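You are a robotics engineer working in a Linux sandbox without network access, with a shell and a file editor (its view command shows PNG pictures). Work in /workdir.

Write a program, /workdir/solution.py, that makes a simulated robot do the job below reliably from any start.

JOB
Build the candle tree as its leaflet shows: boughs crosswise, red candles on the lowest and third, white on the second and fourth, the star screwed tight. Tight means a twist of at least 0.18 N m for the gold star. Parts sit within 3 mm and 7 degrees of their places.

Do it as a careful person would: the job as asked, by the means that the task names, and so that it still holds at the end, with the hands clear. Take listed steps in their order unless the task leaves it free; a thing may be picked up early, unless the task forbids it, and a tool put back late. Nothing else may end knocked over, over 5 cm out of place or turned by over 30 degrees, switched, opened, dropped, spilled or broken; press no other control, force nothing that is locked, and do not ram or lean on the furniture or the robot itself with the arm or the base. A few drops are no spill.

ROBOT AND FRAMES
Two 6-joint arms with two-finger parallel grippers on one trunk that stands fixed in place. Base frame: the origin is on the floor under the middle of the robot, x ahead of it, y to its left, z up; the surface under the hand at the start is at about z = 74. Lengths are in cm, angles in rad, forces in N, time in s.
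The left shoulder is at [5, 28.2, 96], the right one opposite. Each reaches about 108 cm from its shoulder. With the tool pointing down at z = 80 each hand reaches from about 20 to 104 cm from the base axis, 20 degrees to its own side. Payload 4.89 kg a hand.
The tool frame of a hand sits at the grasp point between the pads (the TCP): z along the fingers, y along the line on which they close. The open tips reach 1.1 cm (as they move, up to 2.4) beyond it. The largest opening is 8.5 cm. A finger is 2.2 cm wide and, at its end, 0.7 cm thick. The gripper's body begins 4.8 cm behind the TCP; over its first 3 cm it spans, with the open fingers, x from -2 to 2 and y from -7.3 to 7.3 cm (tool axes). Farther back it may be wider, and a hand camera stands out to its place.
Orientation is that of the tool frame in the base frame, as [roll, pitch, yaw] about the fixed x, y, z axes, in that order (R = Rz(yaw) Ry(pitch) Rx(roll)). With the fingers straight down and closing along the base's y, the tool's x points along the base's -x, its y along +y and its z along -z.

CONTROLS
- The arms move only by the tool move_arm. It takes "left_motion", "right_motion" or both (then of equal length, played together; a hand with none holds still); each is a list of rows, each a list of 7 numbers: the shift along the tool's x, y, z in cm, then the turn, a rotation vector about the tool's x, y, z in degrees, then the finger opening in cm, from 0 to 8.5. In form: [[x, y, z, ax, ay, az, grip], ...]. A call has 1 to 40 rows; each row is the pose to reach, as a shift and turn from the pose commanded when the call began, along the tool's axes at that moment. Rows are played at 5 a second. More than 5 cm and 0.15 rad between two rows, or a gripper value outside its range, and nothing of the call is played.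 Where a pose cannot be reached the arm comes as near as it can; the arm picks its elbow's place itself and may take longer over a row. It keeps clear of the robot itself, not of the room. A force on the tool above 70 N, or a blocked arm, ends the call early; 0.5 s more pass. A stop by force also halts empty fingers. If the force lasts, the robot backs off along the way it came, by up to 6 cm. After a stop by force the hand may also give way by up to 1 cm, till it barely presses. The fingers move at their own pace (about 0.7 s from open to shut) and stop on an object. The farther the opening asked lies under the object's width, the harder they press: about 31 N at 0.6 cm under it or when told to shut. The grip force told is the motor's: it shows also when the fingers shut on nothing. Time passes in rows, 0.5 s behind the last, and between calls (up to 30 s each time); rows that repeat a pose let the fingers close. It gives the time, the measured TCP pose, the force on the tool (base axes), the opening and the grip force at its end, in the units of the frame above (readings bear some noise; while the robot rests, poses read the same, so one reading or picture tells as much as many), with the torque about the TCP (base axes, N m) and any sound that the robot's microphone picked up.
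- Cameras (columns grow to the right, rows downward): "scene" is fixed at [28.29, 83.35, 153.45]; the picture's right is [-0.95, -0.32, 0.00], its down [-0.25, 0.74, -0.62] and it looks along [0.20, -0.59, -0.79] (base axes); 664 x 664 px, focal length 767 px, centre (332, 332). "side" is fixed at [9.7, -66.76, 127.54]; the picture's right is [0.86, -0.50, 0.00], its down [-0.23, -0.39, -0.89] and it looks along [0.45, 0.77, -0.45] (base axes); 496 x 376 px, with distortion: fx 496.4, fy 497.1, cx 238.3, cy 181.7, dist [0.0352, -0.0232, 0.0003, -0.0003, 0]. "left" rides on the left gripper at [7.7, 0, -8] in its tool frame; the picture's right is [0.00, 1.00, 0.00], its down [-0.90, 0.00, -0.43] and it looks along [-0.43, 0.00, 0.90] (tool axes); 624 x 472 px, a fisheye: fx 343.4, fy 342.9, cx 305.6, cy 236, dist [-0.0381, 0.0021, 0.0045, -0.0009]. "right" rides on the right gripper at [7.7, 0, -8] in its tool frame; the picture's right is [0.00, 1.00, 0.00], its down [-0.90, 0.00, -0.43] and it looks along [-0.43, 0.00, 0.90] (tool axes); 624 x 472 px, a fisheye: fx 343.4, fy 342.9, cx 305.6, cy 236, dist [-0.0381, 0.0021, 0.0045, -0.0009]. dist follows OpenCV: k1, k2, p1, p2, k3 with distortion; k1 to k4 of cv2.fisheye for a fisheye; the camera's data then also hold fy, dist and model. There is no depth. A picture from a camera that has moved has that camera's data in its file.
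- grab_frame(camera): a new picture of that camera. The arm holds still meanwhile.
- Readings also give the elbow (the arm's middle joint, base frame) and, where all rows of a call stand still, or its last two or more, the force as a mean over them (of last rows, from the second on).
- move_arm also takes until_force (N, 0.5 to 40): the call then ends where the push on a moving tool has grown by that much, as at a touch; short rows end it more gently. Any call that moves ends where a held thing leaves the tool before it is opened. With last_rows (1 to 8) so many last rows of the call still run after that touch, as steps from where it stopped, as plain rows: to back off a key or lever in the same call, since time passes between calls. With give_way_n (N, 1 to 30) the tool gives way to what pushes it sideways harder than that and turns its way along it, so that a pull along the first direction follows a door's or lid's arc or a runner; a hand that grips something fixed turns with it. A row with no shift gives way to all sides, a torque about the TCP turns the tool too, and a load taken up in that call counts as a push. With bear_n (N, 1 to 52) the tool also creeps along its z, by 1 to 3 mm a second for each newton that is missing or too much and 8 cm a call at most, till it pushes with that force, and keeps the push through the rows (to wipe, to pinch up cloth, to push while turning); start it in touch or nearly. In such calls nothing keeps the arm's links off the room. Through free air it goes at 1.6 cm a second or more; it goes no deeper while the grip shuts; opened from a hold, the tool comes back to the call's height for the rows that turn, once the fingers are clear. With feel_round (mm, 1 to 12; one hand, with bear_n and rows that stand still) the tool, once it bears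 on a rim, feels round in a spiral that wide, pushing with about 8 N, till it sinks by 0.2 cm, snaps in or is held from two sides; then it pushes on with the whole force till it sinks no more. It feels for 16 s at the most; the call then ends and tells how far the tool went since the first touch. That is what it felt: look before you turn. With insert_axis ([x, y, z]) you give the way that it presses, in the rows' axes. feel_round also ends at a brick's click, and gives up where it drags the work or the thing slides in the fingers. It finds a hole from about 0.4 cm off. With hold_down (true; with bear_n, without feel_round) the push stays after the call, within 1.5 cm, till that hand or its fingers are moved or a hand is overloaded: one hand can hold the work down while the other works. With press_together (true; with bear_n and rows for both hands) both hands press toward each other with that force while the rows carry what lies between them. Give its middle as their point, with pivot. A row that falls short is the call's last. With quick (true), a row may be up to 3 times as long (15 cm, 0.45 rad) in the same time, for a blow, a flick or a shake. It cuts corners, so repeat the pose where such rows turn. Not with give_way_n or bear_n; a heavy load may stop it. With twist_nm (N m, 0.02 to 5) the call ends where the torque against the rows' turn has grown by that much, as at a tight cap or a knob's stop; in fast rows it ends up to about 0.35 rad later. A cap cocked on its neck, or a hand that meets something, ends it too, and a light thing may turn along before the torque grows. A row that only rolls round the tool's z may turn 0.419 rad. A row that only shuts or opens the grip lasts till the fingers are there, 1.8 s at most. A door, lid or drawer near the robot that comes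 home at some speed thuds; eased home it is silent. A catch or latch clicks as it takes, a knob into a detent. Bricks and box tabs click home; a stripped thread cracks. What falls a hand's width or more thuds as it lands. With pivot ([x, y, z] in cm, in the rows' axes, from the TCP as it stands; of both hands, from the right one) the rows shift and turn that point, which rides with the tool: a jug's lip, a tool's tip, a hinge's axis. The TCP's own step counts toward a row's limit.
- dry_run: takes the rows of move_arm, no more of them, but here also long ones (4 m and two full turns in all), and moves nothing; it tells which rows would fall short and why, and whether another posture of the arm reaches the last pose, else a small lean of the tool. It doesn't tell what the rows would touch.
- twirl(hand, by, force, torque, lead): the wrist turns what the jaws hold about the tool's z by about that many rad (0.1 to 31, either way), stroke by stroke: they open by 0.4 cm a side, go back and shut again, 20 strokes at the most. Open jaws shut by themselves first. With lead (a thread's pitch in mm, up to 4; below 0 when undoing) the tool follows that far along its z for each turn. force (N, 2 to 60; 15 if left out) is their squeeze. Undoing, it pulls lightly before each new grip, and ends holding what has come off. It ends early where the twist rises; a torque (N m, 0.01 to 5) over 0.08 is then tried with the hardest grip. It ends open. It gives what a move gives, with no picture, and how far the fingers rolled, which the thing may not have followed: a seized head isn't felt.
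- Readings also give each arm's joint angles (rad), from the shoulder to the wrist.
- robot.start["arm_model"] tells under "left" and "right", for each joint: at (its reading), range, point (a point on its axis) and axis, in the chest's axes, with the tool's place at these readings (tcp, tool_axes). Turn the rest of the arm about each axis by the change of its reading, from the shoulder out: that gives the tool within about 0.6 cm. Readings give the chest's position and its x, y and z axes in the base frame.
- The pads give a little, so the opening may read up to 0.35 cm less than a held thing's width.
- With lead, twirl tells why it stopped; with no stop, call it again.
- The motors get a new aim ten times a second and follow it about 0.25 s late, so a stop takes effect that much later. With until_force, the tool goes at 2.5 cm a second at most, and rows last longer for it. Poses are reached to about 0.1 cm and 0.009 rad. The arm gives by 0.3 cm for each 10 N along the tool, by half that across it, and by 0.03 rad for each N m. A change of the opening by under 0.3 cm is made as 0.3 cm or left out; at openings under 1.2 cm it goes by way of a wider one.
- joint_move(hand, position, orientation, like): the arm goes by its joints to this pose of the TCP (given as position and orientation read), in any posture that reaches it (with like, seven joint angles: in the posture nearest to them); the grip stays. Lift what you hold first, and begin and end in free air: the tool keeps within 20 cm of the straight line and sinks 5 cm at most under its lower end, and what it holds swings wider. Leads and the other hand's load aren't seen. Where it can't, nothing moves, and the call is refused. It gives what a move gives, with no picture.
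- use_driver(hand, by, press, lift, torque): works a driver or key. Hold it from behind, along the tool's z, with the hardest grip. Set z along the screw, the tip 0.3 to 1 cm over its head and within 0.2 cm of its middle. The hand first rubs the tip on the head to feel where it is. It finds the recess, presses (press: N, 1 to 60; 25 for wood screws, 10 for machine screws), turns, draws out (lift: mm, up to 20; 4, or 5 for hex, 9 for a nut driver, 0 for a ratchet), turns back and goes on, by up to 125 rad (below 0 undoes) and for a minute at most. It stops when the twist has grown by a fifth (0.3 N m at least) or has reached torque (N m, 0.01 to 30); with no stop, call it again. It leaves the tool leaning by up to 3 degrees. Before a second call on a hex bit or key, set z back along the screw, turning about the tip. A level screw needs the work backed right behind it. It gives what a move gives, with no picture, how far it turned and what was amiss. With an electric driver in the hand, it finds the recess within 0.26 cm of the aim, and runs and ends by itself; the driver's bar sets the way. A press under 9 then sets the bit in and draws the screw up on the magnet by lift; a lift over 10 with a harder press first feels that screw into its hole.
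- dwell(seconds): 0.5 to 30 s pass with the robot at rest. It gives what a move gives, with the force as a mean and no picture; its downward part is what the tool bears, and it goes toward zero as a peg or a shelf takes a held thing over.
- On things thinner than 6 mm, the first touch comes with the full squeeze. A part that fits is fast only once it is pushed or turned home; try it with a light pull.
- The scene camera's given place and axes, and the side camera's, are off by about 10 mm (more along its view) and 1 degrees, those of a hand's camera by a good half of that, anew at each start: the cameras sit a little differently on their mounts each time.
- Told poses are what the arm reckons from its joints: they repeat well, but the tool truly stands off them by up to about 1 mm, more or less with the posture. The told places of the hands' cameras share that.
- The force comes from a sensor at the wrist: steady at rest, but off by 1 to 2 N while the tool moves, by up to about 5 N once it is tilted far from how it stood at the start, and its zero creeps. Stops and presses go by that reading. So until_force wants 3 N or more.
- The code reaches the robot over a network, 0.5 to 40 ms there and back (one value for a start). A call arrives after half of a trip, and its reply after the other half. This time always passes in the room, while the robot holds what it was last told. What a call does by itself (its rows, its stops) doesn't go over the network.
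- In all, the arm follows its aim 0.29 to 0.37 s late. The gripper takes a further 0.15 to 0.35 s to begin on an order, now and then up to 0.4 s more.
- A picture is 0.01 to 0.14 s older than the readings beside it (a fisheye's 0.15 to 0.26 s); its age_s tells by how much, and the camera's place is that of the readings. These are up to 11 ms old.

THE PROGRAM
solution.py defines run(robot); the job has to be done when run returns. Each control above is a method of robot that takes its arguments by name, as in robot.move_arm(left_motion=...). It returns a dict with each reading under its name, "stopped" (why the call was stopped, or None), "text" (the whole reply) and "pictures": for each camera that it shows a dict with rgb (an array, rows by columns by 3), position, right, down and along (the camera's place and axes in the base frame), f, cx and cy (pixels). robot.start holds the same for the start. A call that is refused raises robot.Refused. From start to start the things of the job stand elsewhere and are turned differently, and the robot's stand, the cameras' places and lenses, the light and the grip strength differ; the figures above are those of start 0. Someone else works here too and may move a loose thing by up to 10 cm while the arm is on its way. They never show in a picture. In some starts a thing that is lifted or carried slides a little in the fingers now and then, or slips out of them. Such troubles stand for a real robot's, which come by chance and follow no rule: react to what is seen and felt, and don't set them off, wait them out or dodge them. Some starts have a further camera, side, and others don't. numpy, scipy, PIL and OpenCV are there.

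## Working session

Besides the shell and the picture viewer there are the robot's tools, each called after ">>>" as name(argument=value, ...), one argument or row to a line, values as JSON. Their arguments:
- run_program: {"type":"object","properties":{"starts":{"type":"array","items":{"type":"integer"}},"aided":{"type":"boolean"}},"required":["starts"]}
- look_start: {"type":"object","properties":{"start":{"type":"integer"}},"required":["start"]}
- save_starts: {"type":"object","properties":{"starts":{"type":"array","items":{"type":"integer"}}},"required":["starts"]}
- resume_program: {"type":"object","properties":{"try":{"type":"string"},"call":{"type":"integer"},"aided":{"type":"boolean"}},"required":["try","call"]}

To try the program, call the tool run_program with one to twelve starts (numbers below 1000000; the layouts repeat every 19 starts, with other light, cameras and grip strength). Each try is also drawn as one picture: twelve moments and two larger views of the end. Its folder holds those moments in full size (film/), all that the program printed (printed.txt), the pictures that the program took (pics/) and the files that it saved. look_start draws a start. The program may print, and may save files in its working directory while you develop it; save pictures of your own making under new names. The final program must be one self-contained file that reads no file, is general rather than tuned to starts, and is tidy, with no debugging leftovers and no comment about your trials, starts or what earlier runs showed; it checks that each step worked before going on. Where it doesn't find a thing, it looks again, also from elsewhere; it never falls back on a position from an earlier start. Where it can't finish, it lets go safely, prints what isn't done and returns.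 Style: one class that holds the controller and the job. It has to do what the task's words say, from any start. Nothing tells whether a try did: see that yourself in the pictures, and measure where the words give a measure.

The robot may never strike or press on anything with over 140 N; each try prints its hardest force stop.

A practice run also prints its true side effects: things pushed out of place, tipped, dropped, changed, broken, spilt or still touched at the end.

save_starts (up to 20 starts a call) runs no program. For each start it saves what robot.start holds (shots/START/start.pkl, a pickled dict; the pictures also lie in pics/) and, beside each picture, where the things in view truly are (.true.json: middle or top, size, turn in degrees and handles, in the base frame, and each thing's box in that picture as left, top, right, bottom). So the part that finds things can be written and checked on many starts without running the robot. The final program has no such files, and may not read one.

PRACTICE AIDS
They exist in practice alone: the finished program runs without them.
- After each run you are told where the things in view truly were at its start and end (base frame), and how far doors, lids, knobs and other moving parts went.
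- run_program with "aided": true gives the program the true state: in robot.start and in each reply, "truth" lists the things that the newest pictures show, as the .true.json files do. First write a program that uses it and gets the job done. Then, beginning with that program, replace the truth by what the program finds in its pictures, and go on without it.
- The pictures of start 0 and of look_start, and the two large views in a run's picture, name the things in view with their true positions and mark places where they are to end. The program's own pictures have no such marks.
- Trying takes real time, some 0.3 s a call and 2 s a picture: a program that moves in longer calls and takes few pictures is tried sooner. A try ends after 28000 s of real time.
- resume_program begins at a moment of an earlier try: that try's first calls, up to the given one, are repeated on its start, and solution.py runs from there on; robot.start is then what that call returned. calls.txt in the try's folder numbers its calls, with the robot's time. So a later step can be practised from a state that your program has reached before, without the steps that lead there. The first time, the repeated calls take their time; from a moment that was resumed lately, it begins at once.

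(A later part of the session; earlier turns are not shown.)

```bash
cd /workdir && cat src/4_fit.py src/5_plan.py
```

```text
# ---------------------------------------------------------------- finding and measuring parts

def ramp(values, zero, one):
    return np.clip((values - zero) / (one - zero), 0, 1)


def colour_map(view, colour):
    """How well each pixel matches a paint, from 0 to 255. In the shade, green loses its hue."""
    if colour not in view.maps:
        warm, yellow, light = chroma(view.rgb)
        warm, yellow = warm - view.tint[0], yellow - view.tint[1]
        shade = 0.7 * ramp(light - np.percentile(light[::4, ::4], 70), -0.9, -1.2) * ramp(warm, 0.2, 0.08)
        match = {"green": lambda: np.maximum(ramp(warm, -0.18, -0.3), shade) * ramp(yellow, -0.42, -0.3),
                 "red": lambda: ramp(warm - 0.8 * yellow, 0.25, 0.42) * ramp(warm, -0.05, 0.05),
                 "gold": lambda: ramp(yellow - 0.6 * abs(warm), 0.2, 0.38),
                 "white": lambda: (ramp(yellow + 0.5 * warm, -0.04, -0.14) * ramp(abs(warm + 0.1), 0.22, 0.16)
                                   * ramp(light, 3.6, 4.0)),
                 "wood": lambda: ramp(abs(warm - 0.08), 0.34, 0.24) * ramp(abs(yellow - 0.15), 0.4, 0.27),
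                 "any": lambda: np.ones_like(warm)}[colour]()
        view.maps[colour] = (255 * match).astype(np.uint8)
    return view.maps[colour]


def crossing(planes, eye, points):
    """Where sight lines enter a convex piece, 1 being at the points; infinite where they miss it."""
    rate = (points - eye) @ planes[:, :3].T
    rate[abs(rate) < 1e-9] = 1e-9
    at = -(planes[:, :3] @ eye + planes[:, 3]) / rate
    enter, leave = np.where(rate < 0, at, 0).max(1), np.where(rate > 0, at, np.inf).min(1)
    return np.where(enter < leave, enter, np.inf)


def along_loop(loop, eye, spacing):
    """Points at even angles of sight along a closed line, and the line's direction there."""
    corners = np.vstack([loop, loop[:1]])
    steps = np.linspace(0, len(loop), 8 * len(loop) + 1)

    def at(places):
        return np.stack([np.interp(places, np.arange(len(corners)), axis) for axis in corners.T], 1)

    arc = np.r_[0, norm(np.diff(unit(at(steps) - eye), axis=0), axis=1).cumsum()]
    count = max(6, int(arc[-1] / spacing))
    places = np.interp((np.arange(count) + 0.5) * arc[-1] / count, arc, steps)
    return at(places), unit(np.diff(corners, axis=0))[np.minimum(places.astype(int), len(loop) - 1)]


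def visible_edges(view, part, others, floor):
    """Points on a part's outline and marks that a view can see: place, outward normal in the picture, paint."""
    pose = part.pose
    eye = apply(inv(pose), view.pose[:3, 3])
    loops = [(mark, "mark") for mark in part.marks]
    for item in part.pieces:
        sight = unit(item.points - eye)
        ahead = unit(sight.mean(0))
        flat = sight @ np.linalg.svd(ahead[None])[2][1:].T / np.maximum(sight @ ahead, 0.02)[:, None]
        loops.append((item.points[cv2.convexHull(flat.astype(np.float32), returnPoints=False)[:, 0]], item.colour))
    points, tangents, inner, colours = [], [], [], []
    for loop, colour in loops:
        places, ways = along_loop(loop, eye, 3.5 / view.focal[0])
        points.append(places)
        tangents.append(ways)
        inner.append(unit(loop.mean(0) - places))
        colours += [colour] * len(places)
    points, tangents, inner, colours = np.vstack(points), np.vstack(tangents), np.vstack(inner), np.array(colours)
    world = apply(pose, points)
    pixels = project(view, world)
    normals = unit(project(view, apply(pose, points + 0.01 * tangents)) - pixels)[:, ::-1] * (1, -1)
    normals *= -np.sign((normals * (project(view, apply(pose, points + 0.01 * inner)) - pixels)).sum(1))[:, None]
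    keep = (sample(view.free, pixels) == 255) & (world[:, 2] > floor)
    near = 1 - 0.15 / norm(points - eye, axis=1)
    for other in [part] + others:
        local, local_eye = apply(inv(other.pose), world), apply(inv(other.pose), view.pose[:3, 3])
        sight = unit(local - local_eye)
        for item in other.pieces:
            toward = item.centre - local_eye
            close = keep & (toward @ toward - (sight @ toward) ** 2 < (item.radius + 0.2) ** 2)
            if close.any():
                enter = crossing(item.planes + (0, 0, 0, 0.01 if other is part else -0.1), local_eye, local[close])
                keep[close] = (enter > near[close]) & ~(np.isfinite(enter) & (colours[close] == item.colour))
    return points[keep], normals[keep], colours[keep]


def find_edges(view, pixels, normals, colours, reach):
    """For each point the offset along its normal of the likeliest edge, and how distinct that is (0 to 1)."""
    offsets = np.arange(-reach - 3, reach + 4)
    lines = pixels[:, None] + offsets[:, None] * normals[:, None]
    across = normals[:, None, ::-1] * (1, -1)
    profile = sum(sample(view.rgb, lines + k * across).astype(float) for k in (-1, 0, 1)) / 3
    slope = norm(profile[:, 4:-2] - profile[:, 2:-4], axis=2) / (profile.mean((1, 2))[:, None] + 30)
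    slope = np.pad(slope, ((0, 0), (1, 1)), constant_values=9.0)
    paint = np.ones(lines.shape[:2])
    for colour in set(colours) - {"mark"}:
        paint[colours == colour] = sample(colour_map(view, colour), lines[colours == colour]) / 255
    inside, outside = np.maximum(paint[:, :-6], paint[:, 1:-5]), paint[:, 6:]
    strength = slope[:, 1:-1]
    merit = np.sqrt(strength) * (0.15 + 0.2 * inside + np.maximum(inside - outside, 0))
    merit *= (strength >= slope[:, :-2]) & (strength > slope[:, 2:])
    merit *= np.exp(-(offsets[3:-3] / reach) ** 2)
    rows, best = np.arange(len(pixels)), merit.argmax(1)
    before, peak, after = (slope[rows, best + k] for k in range(3))
    fraction = np.clip((after - before) / (2 * np.maximum(2 * peak - before - after, 1e-6)), -0.5, 0.5)
    distinct = ramp(peak, 0.04, 0.22) * (merit[rows, best] > 0) * (0.4 + 0.6 * inside[rows, best])
    return best - reach + fraction, distinct


def fit(part, pose, views, spread, others=(), floor=-1.0, pivot=shift()):
    """Moves a pose till the part's edges lie on those in the pictures.

    `spread` is the expected error along and about the axes of `pivot`, a frame on the part. Gives the
    pose, the share of the visible edges that were found, and the same share for the marks alone."""
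    tries = [align(part, pose, views, spread, others, floor, pivot, reaches)
             for reaches in ((8, 6, 4, 3, 3), (40, 30, 20, 14, 9, 6, 4, 3), (3, 3, 3))]
    best = max(tries, key=lambda result: result.score + 0.02 * (result is tries[0]))
    DBG("fit", part, pose, views, best, others, floor)
    return best


def align(part, pose, views, spread, others, floor, pivot, reaches):
    def moved(change):
        return pose @ pivot @ motion(change) @ inv(pivot)

    spread = np.r_[spread, 0.7]  # the last unknown is a common widening of the outline, in pixels
    state = np.zeros(7)
    for reach in reaches:
        change = (state * spread)[:6]
        now, nudged = moved(change), [moved(change + step) for step in 0.01 * np.eye(6)]
        slopes, offsets, distinct, marked = [], [], [], []
        for view in views:
            hiding = list(others) + [load for load in view.loads if load.skin is not part.skin]
            points, normals, colours = visible_edges(view, placed(part, now), hiding, floor)
            if len(points) < 6:
                continue
            pixels = project(view, apply(now, points))
            offset, weight = find_edges(view, pixels, normals, colours, reach)
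            columns = [((project(view, apply(near, points)) - pixels) * normals).sum(1) / 0.01 for near in nudged]
            slopes.append(np.stack(columns + [colours != "mark"], 1) * spread)
            offsets.append(offset - slopes[-1][:, 6] * state[6])
            distinct.append(weight)
            marked.append(colours == "mark")
        if sum(map(len, offsets)) < 12:
            return Record(pose=pose, score=0.0, marks=0.0)
        slopes, offsets, distinct, marked = map(np.concatenate, (slopes, offsets, distinct, marked))
        step = np.zeros(7)
        for scale in reach * np.array([1.0, 0.5, 0.25, 0.2]):
            weights = distinct / (1 + ((offsets - slopes @ step) / scale) ** 2) / 3
            step = np.linalg.solve(slopes.T * weights @ slopes + np.eye(7), slopes.T * weights @ offsets - state)
        state += step
    misses = abs(offsets - slopes @ step)
    bevel = np.maximum(1, 0.08 * norm(slopes[:, :3] / spread[:3], axis=1))  # from close by, a mark is a band
    return Record(pose=moved((state * spread)[:6]), score=(distinct * ramp(misses, 2, 1)).mean(),
                  marks=(distinct * ramp(misses / bevel, 2, 1))[marked].sum() / max(1, marked.sum()))


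def cells(points):
    """Rows and columns of points in a plan map."""
    index = np.round((np.asarray(points)[..., :2] - (AREA[0], AREA[2])) / CELL).astype(int)
    return np.clip(index[..., 0], 0, PLAN[0] - 1), np.clip(index[..., 1], 0, PLAN[1] - 1)


def top_map(parts):
    """Plan map of the parts' heights; far below the table where there is none."""
    tops = np.full(PLAN, -99, np.float32)
    for part in parts:
        points = apply(part.pose, part.skin)
        np.maximum.at(tops, cells(points), points[:, 2].astype(np.float32))
    return tops


def evidence(views, heights, region):
    """Plan maps of how well the views agree that there is a surface with each paint."""
    rows, cols = np.nonzero(region)
    padding = -len(rows) % 100 + 100
    rows, cols = np.pad(rows, (0, padding)).reshape(100, -1), np.pad(cols, (0, padding)).reshape(100, -1)
    maps = {colour: np.zeros(PLAN, np.float32) for colour in ("green", "red", "white", "gold", "wood")}
    for level, colours in ((0.9, maps), (4.0, ("red", "white")), (heights[rows, cols] - 0.5, maps)):
        surface = grid(CELL)[rows, cols]
        surface[..., 2] = level
        total, sums = np.full(rows.shape, 0.05), dict.fromkeys(colours, 0.0)
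        for view in views:
            pixels, seen = plan_view(view, surface)
            weight = seen * np.square(unit(surface - view.pose[:3, 3])[..., 2]) ** 2
            total += weight
            for colour in colours:
                sums[colour] += weight * sample(colour_map(view, colour), pixels) / 255
        for colour in colours:
            maps[colour][rows, cols] = np.maximum(maps[colour][rows, cols], sums[colour] / total * (total > 0.8))
    return maps


def candidates(part, rest, plan, allowed, count):
    """Spots at which the outline of a resting part best fits a plan map of its paint."""
    points = apply(rest, part.skin)[:, :2]
    half = int((norm(points, axis=1).max() + 1.5) / CELL)
    shape = np.zeros((2 * half + 1,) * 2, np.float32)
    shape[tuple((np.round(points / CELL).astype(int) + half).T)] = 1
    border = cv2.dilate(shape, disc(1.25)) - cv2.dilate(shape, disc(0.5))
    template = shape / shape.sum() - border / border.sum()
    period = 360 if lean(rest) > 45 else 180 if part.kind in ("bough", "star", "tree") else 1
    best, best_yaw = np.zeros(PLAN, np.float32), np.zeros(PLAN)
    for yaw in range(0, period, 3 if part.kind in ("bough", "tree") else 12):
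        turned = cv2.warpAffine(template, cv2.getRotationMatrix2D((half, half), yaw, 1), template.shape)
        match = cv2.filter2D(plan, -1, turned, borderType=cv2.BORDER_CONSTANT)
        best_yaw[match > best] = yaw
        best = np.maximum(best, match)
    spots = []
    best *= allowed
    while len(spots) < count and best.max() > 0.2:
        row, col = np.unravel_index(best.argmax(), PLAN)
        spots.append(shift(AREA[0] + row * CELL, AREA[2] + col * CELL) @ turn(z=best_yaw[row, col]))
        best[cv2.dilate(top_map([placed(part, spots[-1] @ rest)]), disc(1.5)) > 0] = 0
    return spots


def nearest_views(views, point, count):
    seeing = [view for view in views if sample(view.free, project(view, [point]))[0] == 255]
    return sorted(seeing, key=lambda view: norm(view.pose[:3, 3] - point))[:count]


def believable(part, result, expected=False):
    """Whether a fit shows the part. Less is asked where it is expected than in a search."""
    ease = 0.7 if expected else 1.0
    marked = part.kind == "bough" or (part.kind == "bead" and lean(result.pose) < 45)
    return (result.score > ease * (0.72 if part.colour in ("red", "green") and part.kind != "stand" else 0.55)
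            and (result.marks > ease * 0.78 or not marked))


def measure_loose(part, pose, views, others):
    """Fits a loose part. One that lies flat, or stands upright, is taken to do so exactly."""
    standing = part.kind == "candle" and lean(pose) < 45
    floor = pose[2, 3] + 1.5 if standing else -1
    free = fit(part, pose, views, (0.7, 0.7, 0.7, 6, 6, 6), others, floor=floor)
    foot = RACK_FLOOR if standing and free.pose[2, 3] > RACK_FLOOR / 2 else 0
    if lean(free.pose) < 12 and free.pose[2, 3] < foot + 1:
        level = shift(*middle(placed(part, free.pose))[:2], foot) @ turn(z=bearing(free.pose[:, 0]))
        flat = fit(part, level, views, (0.5, 0.5, 0.005, 0.01, 0.01, 4), others, floor=floor)
        if flat.score > free.score - 0.1:
            return flat
    return free


def read_scene(views):
    """What a set of views from above shows: relief, paints, and where low things such as parts may be."""
    measured = relief(views)
    heights = filled(measured)
    ground = cv2.morphologyEx(heights, cv2.MORPH_OPEN, disc(2.75))
    maps = evidence(views, heights, cv2.dilate(measured, disc(5)) >= 0)
    maps["wood"] *= ramp(heights - ground, 0.9, 1.8) * ramp(heights - ground, 4.6, 3.8)
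    maps["red and green"] = np.minimum(maps["red"] + maps["green"], 1)
    from_tall = CELL * ndimage.distance_transform_edt(cv2.erode(heights, disc(1.75)) < 8)
    low = (cv2.dilate(measured, disc(1)) >= 0) & (from_tall > np.where(cv2.dilate(ground, disc(1.5)) > 2.75, 8, 3.5))
    return Record(views=views, measured=measured, peaks=cv2.dilate(heights, disc(0.5)), ground=ground, maps=maps,
                  low=low)


def detect(wanted, known, scene):
    """Gives a pose to each of the wanted parts that the scene shows, apart from the known parts."""
    known = list(known)
    for name in dict.fromkeys(part.name for part in wanted):
        missing = [part for part in wanted if part.name == name]
        model = missing[0]
        for rest in model.rests:
            if not missing:
                break
            standing = lean(rest) < 45
            racked = standing and model.kind == "candle"
            yaws = ({"stand": (0, 30, 60), "tree": (0, 90)} if standing
                    else {"bead": range(0, 180, 20), "candle": (0, 180)})
            taken = cv2.dilate(top_map(known), disc(0.5)) > 0
            results = []
            allowed = scene.peaks > 2 if model.kind == "tree" else scene.low & (scene.peaks >= 1.2 * racked)
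            for spot in candidates(model, rest, scene.maps[model.colour] * ~taken, allowed, len(missing) + 4):
                under = scene.ground[cells(spot[:3, 3])]
                lifts = [RACK_FLOOR] if racked else [0] + [under - 0.3] * int(1.2 < under < 4)
                near = nearest_views(scene.views, spot[:3, 3] + (0, 0, 2), 5)
                others = [part for part in known if apart(part.pose, spot) < 20]
                fits = [measure_loose(model, shift(z=lift) @ spot @ turn(z=yaw) @ rest, near, others)
                        for lift in lifts for yaw in yaws.get(model.kind, (0,))]
                DBG("cand", name, standing, spot[:2, 3], max((round(f.score, 2), round(f.marks, 2)) for f in fits))
                results += [result for result in fits if believable(model, result)
                            and -0.7 < apply(result.pose, model.skin)[:, 2].min() < max(lifts) + 1.6]
            for result in sorted(results, key=lambda result: -result.score):
                centre = middle(placed(model, result.pose))
                if missing and all(norm(centre - middle(part)) > 2.5 for part in known if part.colour == model.colour):
                    missing[0].pose = result.pose
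                    known.append(missing.pop(0))
# ---------------------------------------------------------------- reach, clearance and grasps

MARGINS = (0.0, 0.25, 0.5, 0.75, 1.25, 2.0, 3.0)
LINK_RADIUS = 7.0
BODY = np.vstack([box_points((6.2, -1.7, -11.5), (9.9, 1.7, -8.2), 0.6),
                  box_points((2, -1.5, -12), (7, 1.5, -9.5), 0.8), box_points((-5.6, -2.2, -12), (-2, 2.2, -8.4), 0.6),
                  circle(2.8, -8.3), *(circle(4.0, z) for z in np.arange(-19, -8, 1.0))])
HAND_EXTREMES = np.array([CAMERA + (1, 0, -2), (0, 5, -6), (0, -5, -6), (0, 0, 0), (-4, 0, -10), (0, 0, -15)])
PARKED = {hand: shift(37, 6 + 57 * SIDE[hand], 38) @ pointing() for hand in HANDS}


def arm_geometry(model, chest):
    """The lengths and offsets of an arm, from the robot's own model of it.

    `neighbour` is to hold the other, parked arm; `barred` collects places of the wrist that proved out of reach."""
    points, side = np.array(model["point"]), np.array(model["axis"][1])
    lateral = (points - points[0]) @ side
    flat = points - np.outer(lateral, side)
    return Record(base=apply(chest, points[0]), neighbour=np.full((1, 3), 1e3), barred=[],
                  upper_offset=lateral[1], forearm_offset=lateral[3], wrist_offset=lateral[5],
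                  upper=norm(flat[3] - flat[1]), fore=norm(flat[4] - flat[3]),
                  link=abs((points[6] - points[5]) @ model["axis"][5]),
                  hand=(model["tcp"] - points[5]) @ model["tool_axes"][2])


def posture(arm, tool):
    """How an arm stands, elbow up, for a pose of its tool, and how awkward that is (infinite if impossible)."""
    axis = tool[:3, 2]
    wrist = tool[:3, 3] - arm.hand * axis
    radius = max(norm((wrist - arm.base)[:2]), 15.0)
    heading = bearing(wrist - arm.base) - np.degrees(np.arcsin(arm.wrist_offset / radius))
    ahead, side, up = turn(z=heading)[:3, :3].T
    link = unit(np.cross(axis, side))
    knuckle = wrist - arm.link * link
    out, rise = (knuckle - arm.base) @ ahead, (knuckle - arm.base) @ up
    stretch = np.hypot(out, rise)
    roll = np.degrees(np.arctan2(np.cross(link, tool[:3, 0]) @ axis, -link @ tool[:3, 0]))
    slope = np.arctan2(rise, out) + np.arccos(np.clip(
        (stretch ** 2 + arm.upper ** 2 - arm.fore ** 2) / (2 * stretch * arm.upper), -1, 1))
    elbow = arm.base + arm.forearm_offset * side + arm.upper * (np.cos(slope) * ahead + np.sin(slope) * up)
    joints = [wrist + 5 * axis, wrist, knuckle, knuckle + (arm.forearm_offset - arm.wrist_offset) * side, elbow]
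    links = np.linspace(joints[:-1], joints[1:], 5).reshape(-1, 3)
    berth = min(cdist(links, arm.neighbour).min() - 13, cdist(apply(tool, HAND_EXTREMES), arm.neighbour).min() - 11)
    spare = min((stretch - 18) / 10, (arm.upper + arm.fore - 1.5 - stretch) / 6, (169 - abs(roll)) / 10,
                (0.9 - abs(axis @ side)) / 0.1, berth / 3, *(norm(wrist - place) - 1.5 for place in arm.barred))
    return Record(twist=heading + roll, strain=np.inf if spare < 0 or out < 10 else max(0.0, 1 - spare),
                  links=links, elbow=elbow, side=side)


def upper_arm(arm, tool):
    """Points along an arm's upper link and in the joint housings at its ends."""
    stance = posture(arm, tool)
    offset = arm.upper_offset * stance.side
    ends = np.array([arm.base, stance.elbow - arm.forearm_offset * stance.side]) + offset
    return np.vstack([np.linspace(*ends, 12), ends + np.outer((2, 6), unit(offset))])


def raised(arm, tool, height):
    """The tool's pose raised to a height, or as far as the arm reaches."""
    poses = (at_height(tool, z) for z in np.arange(height, tool[2, 3], -2))
    return next((pose for pose in poses if posture(arm, pose).strain < np.inf), tool)


def between(arm, start, goal, step, step_angle):
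    """Poses on the way from one to another. The tool rolls the way round that the wrist allows."""
    ends = []
    for pose in (start, goal):
        swing = unit(np.cross((0, 0, -1), pose[:3, 2])) * (180 - lean(pose))
        twist, near = bearing(-(turn(*-swing) @ pose)[:, 0]), posture(arm, pose).twist
        ends.append(np.r_[pose[:3, 3], swing, near + wrap(twist - near)])
    change = ends[1] - ends[0]
    count = int(max(norm(change[:3]) / step, (norm(change[3:6]) + abs(change[6])) / step_angle)) + 1
    return [motion(state[:6]) @ pointing(state[6]) for state in np.linspace(*ends, count + 1)[1:]]


def trace(arm, stops, step, step_angle):
    """Poses on the way from the first stop through all the others."""
    return [pose for start, goal in zip(stops, stops[1:]) for pose in between(arm, start, goal, step, step_angle)]


@functools.lru_cache(maxsize=None)
def hand_points(width):
    """Points on the fingers, and on the rest of the hand."""
    boxes = finger_boxes(width)
    return (np.vstack([box_points(*box, 0.4) for box in boxes[:4]]),
            np.vstack([box_points(*box, 0.7) for box in boxes[4:]] + [BODY]))


def obstacle_maps(clutter, parts):
    """Plan maps of the height of all things, widened by each of the margins and by an arm's thickness."""
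    heights = np.maximum(clutter, top_map(parts))
    maps = [cv2.dilate(heights, disc(margin)) for margin in MARGINS]
    return np.stack(maps + [cv2.dilate(maps[-1], disc(LINK_RADIUS - MARGINS[-1]))], -1)


def gap(maps, points, headroom):
    """The widest margin that the points keep from all things; below zero if they touch one."""
    clear = (points[:, 2:] - maps[cells(points)][:, :-1]).min(0) > 0.05 + headroom * np.array(MARGINS)
    return MARGINS[clear.sum() - 1] if clear[0] else -1.0


def hazard(arm, tool, width, maps):
    """Cost of a pose of the tool: zero in the open, infinite if it is out of reach or touches something."""
    stance = posture(arm, tool)
    if stance.strain == np.inf:
        return np.inf
    fingers, rest = (apply(tool, points) for points in hand_points(round(width, 1)))
    if (fingers[:, 2].min() < 0.08 or rest[:, 2].min() < 1
            or (stance.links[:, 2] - LINK_RADIUS < np.maximum(maps[cells(stance.links)][:, -1], 0)).any()):
        return np.inf
    finger_gap, rest_gap = gap(maps, fingers, 0), gap(maps, rest, 0.6)
    if finger_gap < 0 or rest_gap < 0.5:
        return np.inf
    return stance.strain + 0.6 / (0.25 + min(finger_gap, 1.25)) - 0.4 + 1.5 / rest_gap - 0.5


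def twins(part):
    """Changes of pose that leave a part looking the same."""
    spins = [turn(z=yaw) for yaw in range(0, 360, {"bead": 15, "candle": 15, "stand": 90}.get(part.kind, 180))]
    return spins + [shift(z=BEAD_HEIGHT) @ turn(x=180) @ spin for spin in spins if part.kind == "bead"]


def grasps(part, purpose):
    """Ways to hold a part, to "mount" it, to "pass" it to the other hand or only to "shift" it on the table.

    Boughs and beads are held aslant, so that the hand can follow them down beside the post."""
    def from_the_side(z, slope, depth):
        return [(abs(tilt) / 50, shift(z=z) @ turn(y=slope + tilt) @ turn(z=flip) @ shift(z=-depth - abs(tilt) / 90))
                for flip in (0, 180) for tilt in tilts]

    tilts = (0, -25, 25) if purpose == "shift" else (0,)
    if part.kind == "bough":
        holds, rolls = [(0.3, 0, 0), (0.1, 2.6, 30), (0.4, 1.5, 36), (1.0, 4.4, 21), (2.5, 6.2, 10)], (0,)
        if purpose == "shift":
            holds = [(abs(back) / 5 + abs(tilt) / 100, back, tilt) for back in (0, -3.5, 3.5, -7, 7) for tilt in tilts]
            rolls = (0, -10, 10)
        width, ways = 3.0, [(cost + abs(roll) / 10,
                             shift(-back, 0, 0.6) @ turn(x=roll) @ shift(z=2.3) @ pointing(0, -tilt))
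                            for cost, back, tilt in holds for roll in rolls if abs(back) < part.length / 2]
    elif part.kind == "bead":
        width, ways = 3.0, [(tilt / 200, shift(z=1.35) @ pointing(0, -tilt) @ shift(z=-depth))
                            for tilt, depth in ((0, 1.5), (20, 1.7), (38, 1.88))]
        ways += from_the_side(1.25, 90, 1.4) * (purpose == "shift")
    elif part.kind == "stand":
        width, ways = 1.2, [(z / 10, shift(z=z) @ pointing(0, -40) @ shift(z=-1.2)) for z in (6, 9, 12)]
    elif purpose != "mount" and lying(part):
        width, ways = (2.7, from_the_side(0.5, 83.3, 1.4)) if part.kind == "star" else (1.3, from_the_side(1.1, 90, 1.95))
    elif part.kind == "candle":
        width, ways = 1.3, [(abs(tilt) / 20, shift(z=4.1) @ pointing(0, tilt) @ shift(z=-1.3)) for tilt in (0, -22, 22)]
    else:
        width, ways = 1.0, [(0, shift(z=5.5) @ pointing(90))]
    return [Record(cost=cost + extra, tool=tool, width=width, opening=width + room)
            for cost, tool in ways for room, extra in ((1.6, 0), (0.8, 0.5))]


def grasp_options(arm, part, pose, grasp, maps, changes):
    """The part's twin poses at which this grasp is possible, cheapest first, as (cost, pose)."""
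    options = []
    for change in changes:
        tool = pose @ change @ grasp.tool
        if lean(tool) > 118 and abs(tool[2, 1]) < 0.3:
            cost = hazard(arm, tool, grasp.opening, maps)
            if cost < np.inf:
                cost += min(max(posture(arm, at_height(tool, z)).strain for z in (tool[2, 3] + 4, STUD_TOP + 8)), 3)
                options.append((cost + abs(bearing(-tool[:, 0])) / 600 + 3 * abs(tool[2, 1]), pose @ change))
    return sorted(options, key=lambda option: option[0])
```

```bash
cd /workdir && sed -n 1,480p src/6_job.py
```

```text
# ---------------------------------------------------------------- the robot at work

NUDGES = np.vstack([np.zeros(3), circle(0.1, 0, count=6), circle(0.2, 0, count=8)])  # to feel for a hole
SCATTER = np.repeat((0.06, 0.3), 3)  # of the poses that an arm reaches
AWKWARD = 7.0  # the cost of a plan from which it is better to move the part first
TIGHT = 0.26  # N m; the job asks for at least 0.18


class TreeBuilder:
    """The controller and the job. A step that goes amiss raises RuntimeError and is then tried again."""

    def __init__(self, robot):
        self.robot = robot
        self.setbacks = (RuntimeError, ValueError, robot.Refused)
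        self.failures, self.balks, self.trim = 0, dict.fromkeys(HANDS, 0), 0.0
        self.chance = np.random.default_rng(0)
        self.reading = robot.start
        chest = shift(*self.reading["chest position"]) @ shift(z=-TABLE)
        chest[:3, :3] = np.transpose(self.reading["chest axes"])
        self.arms = {hand: arm_geometry(robot.start["arm_model"][hand], chest) for hand in HANDS}
        for hand, arm in self.arms.items():
            self.arms[OTHER[hand]].neighbour = upper_arm(arm, PARKED[hand])
        self.table = dict.fromkeys(HANDS, TABLE)
        self.mount = dict.fromkeys(HANDS, shift())
        self.tint = dict.fromkeys(HANDS)
        self.held = dict.fromkeys(HANDS)
        self.aim = {hand: self.pose(hand) for hand in HANDS}
        self.opening = {hand: min(8.5, self.width(hand)) for hand in HANDS}
        self.relief = np.full(PLAN, -1, np.float32)
        self.clutter = np.full(PLAN, -99, np.float32)
        self.doubt = np.zeros(PLAN, int)
        self.stand = make_stand()
        self.tree = [self.stand]
        self.post_measured = False
        self.boughs = [make_bough(length, colour) for length, colour in LEAFLET]
        self.candles = [make_candle(colour) for _, colour in LEAFLET * 2 if colour]
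        self.loose = self.boughs + [make_star()] + self.candles + [make_bead() for _ in LEAFLET]

    # ---- moving

    def pose(self, hand):
        pose = shift(*self.reading[hand + "_position"]) @ shift(z=-self.table[hand])
        pose[:3, :3] = Rotation.from_euler("xyz", self.reading[hand + "_orientation"]).as_matrix()
        return pose

    def force(self, hand):
        return np.array(self.reading[hand + "_ft_force"])

    def width(self, hand):
        return self.reading[hand + "_width"]

    def twist(self, hand):
        return self.reading[hand + "_ft_torque"][2]

    def rows(self, hand, poses):
        rows, spin = [], np.zeros(3)
        for pose in poses:
            row = as_vector(inv(self.aim[hand]) @ pose)
            spin = min((row[3:] + whole * unit(row[3:]) for whole in (0, -360)), key=lambda way: norm(way - spin))
            rows.append(np.r_[row[:3], spin, self.opening[hand]].tolist())
        return rows

    def move(self, hand, *goals, opening=None, step=4.0, step_angle=7.5, free=False, **options):
        """Moves through the goals. False if the arm stopped short of the last.

        Rows count from the commanded pose, the aim. As the arm gives under load, a reading
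        corrects the aim only in free air and after a stop."""
        if opening is not None:
            self.opening[hand] = opening
        poses = trace(self.arms[hand], (self.aim[hand], *goals), step, step_angle)
        while poses:
            rows = list(itertools.takewhile(lambda row: norm(row[3:6]) < 200, self.rows(hand, poses[:40])))
            self.reading = self.robot.move_arm(**{hand + "_motion": rows}, **options)
            self.aim[hand], poses = poses[len(rows) - 1], poses[len(rows):]
            error = as_vector(inv(self.aim[hand]) @ self.pose(hand))
            DBG("move", self, hand, self.aim[hand], error, options)
            stopped = self.reading["stopped"] or norm(error[:3]) > 1 or norm(error[3:]) > 4
            if free or stopped:
                self.aim[hand] = self.aim[hand] @ motion(error - 0.75 * np.clip(error, -SCATTER, SCATTER))
            self.check_grip(hand)
            if stopped:
                return False
        return True

    def go(self, hand, *goals, **options):
        """Moves through free air. A hand that is balked backs off, and does the rest of the step by feel."""
        start = self.aim[hand]
        if self.balks[hand] or self.trim:
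            options.setdefault("until_force", 15)
        if not self.move(hand, *goals, free=True, **options):
            self.balks[hand] += 1
            way = [start] + trace(self.arms[hand], (start, *goals), 1.0, 5)
            reached = np.argmin([norm(as_vector(inv(pose) @ self.aim[hand]) / SCATTER) for pose in way])
            self.move(hand, *way[reached::-1][:5], free=True, until_force=15)
            raise RuntimeError(f"the {hand} hand was stopped on its way")

    def set_fingers(self, hand, opening):
        self.move(hand, self.aim[hand], self.aim[hand], opening=opening)

    def check_grip(self, hand):
        """Notices a slip. The fingers then open, as they may have shut on the post instead."""
        held = self.held[hand]
        if held and (self.width(hand) < held.width / 2 or "left the tool" in str(self.reading["stopped"])):
            self.release(hand)
            held.part.pose, held.part.last_seen = None, held.part.pose
            raise RuntimeError(f"the {held.part.name} slipped out of the fingers")

    def reachable(self, hand, *tools):
        """Whether the robot confirms that the hand can go to these poses in turn, each time from above."""
        arm, start = self.arms[hand], self.aim[hand]
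        stops = [raised(arm, tool, height) for tool in (start, *tools) for height in (30, 0, 30)]
        try:
            reply = self.robot.dry_run(**{hand + "_motion": self.rows(hand, trace(arm, stops[1:], 30, 45))})
        except self.robot.Refused:
            return False
        DBG("dry", reply["text"])
        return "every row is in reach" in reply["text"]

    def things(self, *without):
        return [part for part in self.tree + self.loose
                if part.pose is not None and not any(part is other for other in without)]

    def racked(self):
        return [part for part in self.things() if part.kind == "candle" and abs(part.pose[2, 3] - RACK_FLOOR) < 0.03]

    def maps(self, *without):
        """The relief shows things a little too wide; their outlines are trimmed where there is no other way."""
        return obstacle_maps(cv2.erode(self.clutter, disc(self.trim)), self.things(*without))

    def roomy(self, hand, tool, maps, margin):
        """Whether the hand, with what it holds, keeps this margin from everything."""
        width, held = round(self.width(hand)), self.held[hand]
        points = np.vstack(hand_points(width) + ((apply(held.inner, held.part.skin[::5]),) if held else ()))
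        return hazard(self.arms[hand], tool, width, maps) < np.inf and gap(maps, apply(tool, points), 0.8) >= margin

    def travel(self, hand, goal, opening=None):
        """Goes up, across and down to the goal.

        The stand may have been moved, so an empty hand crosses above the post and comes down beside it by feel."""
        arm, maps, start = self.arms[hand], self.maps(), self.aim[hand]
        low = 0 if self.held[hand] or apart(start, goal) < 8 else STUD_TOP + 5
        step, hub = 3.0 if self.held[hand] else 4.5, shift(50, 22 * SIDE[hand], 30) @ pointing()
        for stops, margin, lowest in (([goal], 2.0, low), ([hub, goal], 2.0, low), ([goal], 0.25, 36)):
            line = [start] + trace(arm, [start] + stops, step - 0.1, 7.2)
            for height in np.arange(max(lowest, min(start[2, 3], goal[2, 3])), 48, 2.5):
                way = [raised(arm, tool, height) for tool in line]
                if not all(self.roomy(hand, tool, maps, margin) for tool in trace(arm, way, 2.3, 8)):
                    continue
                if opening not in (None, self.opening[hand]) and way[0] is not start:
                    self.go(hand, way.pop(0), step=step)
                if self.held[hand] or goal[2, 3] > STUD_TOP or apart(goal, self.stand.pose) > 22:
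                    return self.go(hand, *way, goal, opening=opening, step=step)
                self.go(hand, *way, opening=opening, step=step)
                return self.go(hand, goal, until_force=10)
        self.balks[hand] += 1
        raise RuntimeError(f"there is no free way for the {hand} hand")

    def park(self, hand):
        if norm(as_vector(inv(PARKED[hand]) @ self.aim[hand])) > 2:
            self.travel(hand, PARKED[hand])

    def lookout(self, hand, tool, rise):
        """A pose above the given one, moved on if there is room, so that the camera looks down on the spot."""
        maps, pose, onward = self.maps(), shift(z=rise) @ tool, shift(*-1.5 * unit(tool[:2, 0]))
        for _ in range(0 if self.balks[hand] else 4):
            if self.roomy(hand, onward @ pose, maps, 1.25):
                pose = onward @ pose
        return pose

    # ---- looking

    def look(self, hand):
        self.reading = self.robot.dwell(seconds=0.5)
        self.check_grip(hand)
        picture = self.robot.grab_frame(camera=hand)["pictures"][hand]
        view = make_view(picture, hand, self.pose(hand), self.width(hand))
        view.told = shift(z=-self.table[hand]) @ view.told
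        view.tint = self.tint[hand]
        view.loads = [placed(held.part, self.pose(side) @ held.inner) for side, held in self.held.items() if held]
        set_mount(view, self.mount[hand])
        DBG("look", self, view)
        return view

    def overview(self, hand, stations):
        """Pictures from high above the table; a station is the camera's x and y and the hand's yaw and tilt."""
        self.park(OTHER[hand])
        views = []
        for x, y, yaw, tilt in stations:
            tool = shift(x, y, 42) @ pointing(yaw, tilt) @ shift(*-CAMERA)
            if self.roomy(hand, tool, self.maps(), 2.0):
                self.travel(hand, tool, opening=0)
                views.append(self.look(hand))
        return views

    def sweep(self, hand, offset=0):
        """An overview of this hand's half of the table."""
        side = SIDE[hand]
        rows = ((39, (49, 35, 21, 7), 0, 10), (52, (1, 14, 28, 42), 85, 12), (65, (49, 35, 21, 7), -60, 0))
        return self.overview(hand, [(x + offset, 13 + side * (y + offset), side * yaw, tilt - 18 * (k == 2))
                                    for x, ys, yaw, tilt in rows for k, y in enumerate(ys)])

    def prepare(self):
        """Surveys the table with both hands and calibrates their cameras on it."""
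        for hand in HANDS:
            self.go(hand, at_height(self.aim[hand], 38), opening=0)
        everything = []
        for hand in HANDS:
            views = []
            for offset in (0, -5):
                views += self.sweep(hand, offset)
                self.tint[hand] = table_tint(views)
                for view in views:
                    view.tint = self.tint[hand]
                result = calibrate(views)
                if result:
                    break
            else:
                raise RuntimeError(f"the {hand} camera could not be calibrated")
            self.mount[hand], rise = result
            self.table[hand] += rise
            self.aim[hand] = shift(z=-rise) @ self.aim[hand]
            DBG("cal", hand, as_vector(self.mount[hand]), rise)
            for view in views:
                view.told, view.tool = shift(z=-rise) @ view.told, shift(z=-rise) @ view.tool
                set_mount(view, self.mount[hand])
            everything += views
        self.take_stock(everything)
        if not self.missing():
            self.doubt[self.clutter > 3.5] = 2  # what stands there is no part of the kit
        return True

    def take_stock(self, views):
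        """Brings the places of the parts and the map of all other things up to date."""
        scene = read_scene(views)
        wall = far_edge(np.maximum(self.relief, scene.measured))
        scene.low &= self.doubt < 2
        scene.low[wall - 6:] = False
        if self.stand.pose is not None and not self.post_measured:
            whole = joined(self.tree)
            detect([whole], [], scene)
            facing = whole.pose[:, 0] @ self.stand.pose[:, 0] > 0
            self.follow_tree(upright(whole.pose) @ turn(z=0 if facing else 180))
        for part in self.loose:
            if part.pose is not None and scene.measured[cells(middle(part))] >= 0:
                result = measure_loose(part, part.pose, nearest_views(views, middle(part), 4), self.things(part))
                part.pose, part.last_seen = (result.pose, None) if believable(part, result, True) else (None, part.pose)
        detect(self.missing(), self.things(), scene)

        measured = scene.measured.copy()
        measured[cv2.dilate(top_map(self.things()), disc(1.5)) > 0] = 0
        measured[cv2.dilate(top_map(self.racked()), disc(1.75)) > 0] = 2
        measured[cv2.dilate(top_map(self.tree[1:]), disc(5)) > 0] = -1
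        self.relief = np.where(measured >= 0, measured, self.relief)
        heights = cv2.morphologyEx(filled(self.relief), cv2.MORPH_OPEN, disc(0.75))
        self.clutter = np.where(heights > 1.2, heights, -99).astype(np.float32)
        self.clutter[wall:] = 200
        DBG("stock", self, scene)

    def missing(self):
        return [part for part in self.tree + self.loose
                if part.pose is None and not any(held and held.part is part for held in self.held.values())]

    def look_round(self, place):
        """An overview of the surroundings of a place, taken with a free hand."""
        x, y = np.clip(place[0, 3] - 4, 42, 66), np.clip(place[1, 3], -35, 60)
        hand = max((hand for hand in HANDS if not self.held[hand]), key=lambda hand: SIDE[hand] * (y - 5))
        spots = [(x, y), *(circle(10, 0, count=6)[:, :2] + (x, y))]
        return self.overview(hand, [(*spot, 0, np.clip(spot[0] - place[0, 3] + 12, -5, 25)) for spot in spots])

    def search(self, name):
        """Looks for lost parts where they were last seen, and for the part of this name all over the table."""
        for part in self.missing():
            if part.pose is None and part.last_seen is not None:
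                views, part.last_seen = self.look_round(part.last_seen), None
                if not (part.host and self.confirm(part, views)):
                    part.host = None
                    self.take_stock(views)
        for offset in (4, -4):
            wanted = [part for part in self.loose if part.name == name]
            if self.stand.pose is None or 0 < len(wanted) == sum(part.name == name for part in self.missing()):
                self.take_stock([view for hand in HANDS if not self.held[hand] for view in self.sweep(hand, offset)])

    def distrust(self, part):
        """Counts a loose part as lost. A spot that disappoints twice is left out of later searches."""
        self.doubt += cv2.dilate(top_map([part]), disc(1)) > 0
        part.pose, part.last_seen = None, part.pose

    def locate(self, part, views):
        """Measures a loose part from close by."""
        result = measure_loose(part, part.pose, views, self.things(part))
        newest = fit(part, result.pose, views[-1:], (0.1, 0.1, 0.1, 1, 1, 1), self.things(part))
        DBG("locate", part.name, round(result.score, 2), round(result.marks, 2), round(newest.score, 2))
        if not (believable(part, result, expected=True) and newest.score > 0.3):
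            self.distrust(part)
            raise RuntimeError(f"the {part.name} is not where it was")
        part.pose = shift(z=max(0.0, -0.1 - apply(result.pose, part.skin)[:, 2].min())) @ result.pose

    def follow_tree(self, pose):
        change = pose @ inv(self.stand.pose)
        for part in self.tree:
            part.pose = change @ part.pose

    def locate_tree(self, views):
        result = fit(joined(self.tree), self.stand.pose, views, (0.3, 0.3, 0.005, 0.01, 0.01, 0.01))
        DBG("tree", self, result)
        if not believable(self.stand, result, expected=True):
            self.post_measured = False
            self.take_stock(self.look_round(self.stand.pose))
            raise RuntimeError("the stand is not where it was")
        self.follow_tree(upright(result.pose))

    def measure_post(self):
        """Finds how the square post is turned, from right above: by its outline, or by the boughs on it."""
        maps, whole = self.maps(), joined(self.tree)
        options = [(hazard(self.arms[hand], tool, 4, maps) + abs(yaw) / 200 + self.handicap(hand), hand, tool)
                   for hand in HANDS if not self.held[hand] for yaw in range(-150, 151, 30)
                   for tool in [shift(*self.stand.pose[:2, 3], STUD_TOP + 10) @ pointing(yaw) @ shift(*-CAMERA)]]
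        _, hand, tool = min(options, key=lambda option: option[0])
        self.park(OTHER[hand])
        self.travel(hand, shift(z=5) @ tool)
        before = self.stand.pose
        self.locate_tree([self.look(hand)])
        views = []
        for offset in circle(1.2, 0, count=3):
            self.go(hand, shift(*offset) @ self.stand.pose @ inv(before) @ tool)
            views.append(self.look(hand))
        spread = (0.3, 0.3, 0.1, 0.3, 0.3, 40)
        best = max((fit(whole, self.stand.pose @ turn(z=yaw), views, spread) for yaw in range(-75, 91, 15)),
                   key=lambda result: result.score)
        self.follow_tree(upright(fit(whole, best.pose, views, spread).pose))
        self.post_measured = True
        DBG("post", self)

    def check_held(self, hand, view, swivel=3):
        """Measures how the held part sits in the fingers now; it can slide along them and swivel between them."""
        held = self.held[hand]
        grip, spread = inv(held.inner), (0.05, 0.05, 0.25, 0.2, swivel, 0.2)
        pivot = shift(*apply(grip, (0, 0, 1.5))) @ turn(z=bearing(grip[:, 1]) - 90)
        result = fit(held.part, view.tool @ held.inner, [view], spread, self.things(), pivot=pivot)
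        DBG("held", self, hand, as_vector(inv(view.tool @ held.inner) @ result.pose), result)
        if result.score > 0.4:
            held.inner = inv(view.tool) @ result.pose

    # ---- picking up

    def pick_options(self, part, purpose, maps):
        """All ways to take a loose part, cheapest first."""
        options = [Record(cost=cost + grasp.cost - 0.01 * SIDE[hand] * pose[1, 3], hand=hand, part=part, grasp=grasp,
                          pose=pose)
                   for hand in HANDS for grasp in grasps(part, purpose)
                   for cost, pose in grasp_options(self.arms[hand], part, part.pose, grasp, maps, twins(part))[:3]]
        return sorted(options, key=lambda option: option.cost)

    def handicap(self, hand):
        """An extra cost that varies the choices after setbacks, so that one plan does not fail again and again."""
        return 2 * self.balks[hand] + self.chance.uniform(0, self.failures // 2)

    def first_reachable(self, plans):
        """The cheapest plan that is in reach."""
        for plan in sorted(plans, key=lambda plan: plan.cost + self.handicap(plan.hand)):
            arm = self.arms[plan.hand]
            if len(arm.barred) < 30 and all(posture(arm, tool).strain < np.inf for tool in plan.tools):
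                self.park(OTHER[plan.hand])
                if self.reachable(plan.hand, *plan.tools):
                    return plan
                tool = plan.tools[-1 if self.reachable(plan.hand, plan.tools[0]) else 0]
                arm.barred.append(apply(tool, (0, 0, -arm.hand)))
                DBG("unreachable", plan.hand, tool[:3, 3])
        return None

    def take_hold(self, plan):
        """Goes to a part, measures it twice on the way down and closes the fingers on it."""
        hand, part, grasp = plan.hand, plan.part, plan.grasp
        part.pose = plan.pose
        self.travel(hand, self.lookout(hand, part.pose @ grasp.tool, 10), opening=grasp.opening)
        views = [self.look(hand)]
        self.locate(part, views)
        self.go(hand, shift(z=10) @ part.pose @ grasp.tool)
        self.descend(hand, shift(z=4) @ part.pose @ grasp.tool)
        views.append(self.look(hand))
        self.locate(part, views)
        self.descend(hand, shift(z=3) @ part.pose @ grasp.tool, part.pose @ grasp.tool)
        self.close(hand, part, grasp)

    def pick(self, plan):
        """Takes hold of a part and lifts it, first drawing it out if it lies under a bough."""
        self.take_hold(plan)
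        tool, roof = self.aim[plan.hand], cv2.dilate(top_map(self.tree[1:]), disc(0.5))
        points = apply(tool @ self.held[plan.hand].inner, plan.part.skin)
        outward, drawn = unit((tool - self.stand.pose)[:3, 3] * (1, 1, 0)), np.array([0, 0, 0.3])
        while (roof[cells(points + drawn)] > points[:, 2].max()).any() and norm(drawn) < 20:
            drawn += 0.5 * outward
        self.move(plan.hand, *(shift(*drawn) @ shift(z=z) @ tool for z in (0, 3)), step=0.5, until_force=15)

    def descend(self, hand, *goals):
        """Goes down with a light touch. If something is in the way, backs off and looks at the place again."""
        start = self.aim[hand]
        if not self.move(hand, *goals, step=0.5, until_force=5) and norm((self.aim[hand] - goals[-1])[:3, 3]) > 0.3:
            self.go(hand, at_height(self.aim[hand], start[2, 3] + 3), step=1)
            self.take_stock(self.look_round(goals[-1]))
            raise RuntimeError(f"something is in the way of the {hand} hand")

    def close(self, hand, part, grasp):
        self.set_fingers(hand, 0)
        if abs(self.width(hand) - grasp.width + 0.1) > 0.4:
            self.set_fingers(hand, grasp.opening)
            part.pose, part.last_seen = None, part.pose
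            raise RuntimeError(f"the fingers missed the {part.name}")
        slip = (inv(self.pose(hand)) @ part.pose @ grasp.tool)[:3, 3]
        self.held[hand] = Record(part=part, width=grasp.width, inner=shift(slip[0], 0, slip[2]) @ inv(grasp.tool),
                                 tries=3 if part.kind in ("candle", "star") else 1)
        DBG("closed", self, hand, part)
        part.pose = None

    def release(self, hand, room=1.2):
        held, self.held[hand] = self.held[hand], None
        held.part.pose = self.pose(hand) @ held.inner
        self.set_fingers(hand, held.width + room)

    def rise(self, hand, height=4):
        self.go(hand, shift(z=height) @ self.aim[hand], step=1)

    def seat_options(self, hand, part, seat, tool, width, maps):
        """The turns of a part in its seat at which the hand, holding it so, has room, cheapest first."""
        changes = [change for change in twins(part) if lean(change) < 1]
        options, grasp = [], Record(tool=tool, opening=width + 1.2)
        for cost, pose in grasp_options(self.arms[hand], part, seat, grasp, maps, changes):
            change = inv(seat) @ pose
            if part.kind == "candle":
                sight = np.linspace(apply(pose @ tool, CAMERA), apply(seat, (0, 0, 2)), 30)
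                cost += 0.5 * abs((change @ tool)[1, 1]) + 3 * (gap(maps, sight, 0) < 1.25)
            options.append((cost, change))
        return sorted(options, key=lambda option: option[0])

    def mount_plans(self, part, seat, maps):
        """The ways to take a loose part that also let the hand put it into the seat."""
        plans, at_seat = [], {}
        for plan in self.pick_options(part, "mount", maps):
            key = (plan.hand, plan.grasp.tool.tobytes())
            if key not in at_seat:
                at_seat[key] = self.seat_options(plan.hand, part, seat, plan.grasp.tool, plan.grasp.width, maps)
            for cost, change in at_seat[key][:2]:
                tools = [pose @ plan.grasp.tool for pose in (plan.pose, seat @ change)]
                plans.append(Record(**{**vars(plan), "cost": plan.cost + cost}, goal=seat @ change, tools=tools))
        return plans

    def fetch(self, name, seat):
        """Gets a part of this name into a hand, ready for the seat, or else moves a part to make that possible."""
        parts = [part for part in self.loose if part.name == name and part.pose is not None]
        if not parts:
            raise RuntimeError(f"no {name} was found")
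        plans = [plan for part in parts for plan in self.mount_plans(part, seat, self.maps(part))]
        for plan in plans:
            plan.cost -= 0.3 * max(0, 22 - apart(plan.pose, self.stand.pose))  # what lies near the tree goes first
        plan = self.first_reachable(plans)
        DBG("plan", name, len(plans), plan and (plan.hand, round(plan.cost, 2), [as_vector(t @ inv(pointing())) for t in plan.tools]))
        if plan:
            if not (plan.cost > AWKWARD and self.set_aside(plan.part, seat) or self.make_way(plan)):
                self.pick(plan)
        elif not any(lying(part) and self.pass_over(part) or self.unblock(part, seat) for part in parts):
            self.trim = min(self.trim + 0.5, 1.5)
            raise RuntimeError(f"there is no room to handle the {name}")

    def unblock(self, part, seat=None):
        """Sets a part aside, or else the neighbour that is most in its way, or drags it. False if nothing helps."""
        def ways(others):
            maps = self.maps(part, *others)
            return len(self.pick_options(part, "shift", maps) + ([] if seat is None else self.mount_plans(part, seat, maps)))

        if self.set_aside(part, seat):
            return True
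        near = [other for other in self.things(part, *self.tree)
                if min(apart(other.pose, place) for place in (part.pose, self.stand.pose)) < 18]
        near.sort(key=lambda other: (-ways([other]), apart(other.pose, part.pose)))
        return (ways(near) > ways([]) and any(self.set_aside(other) for other in near[:3])
                or part.kind == "bough" and self.drag_clear(part))

    def drag_clear(self, bough):
        """Draws a hemmed-in bough toward the open with the fingertips on its top. False if that gains no room."""
        maps, points = self.maps(bough), apply(bough.pose, bough.skin[::20])
```

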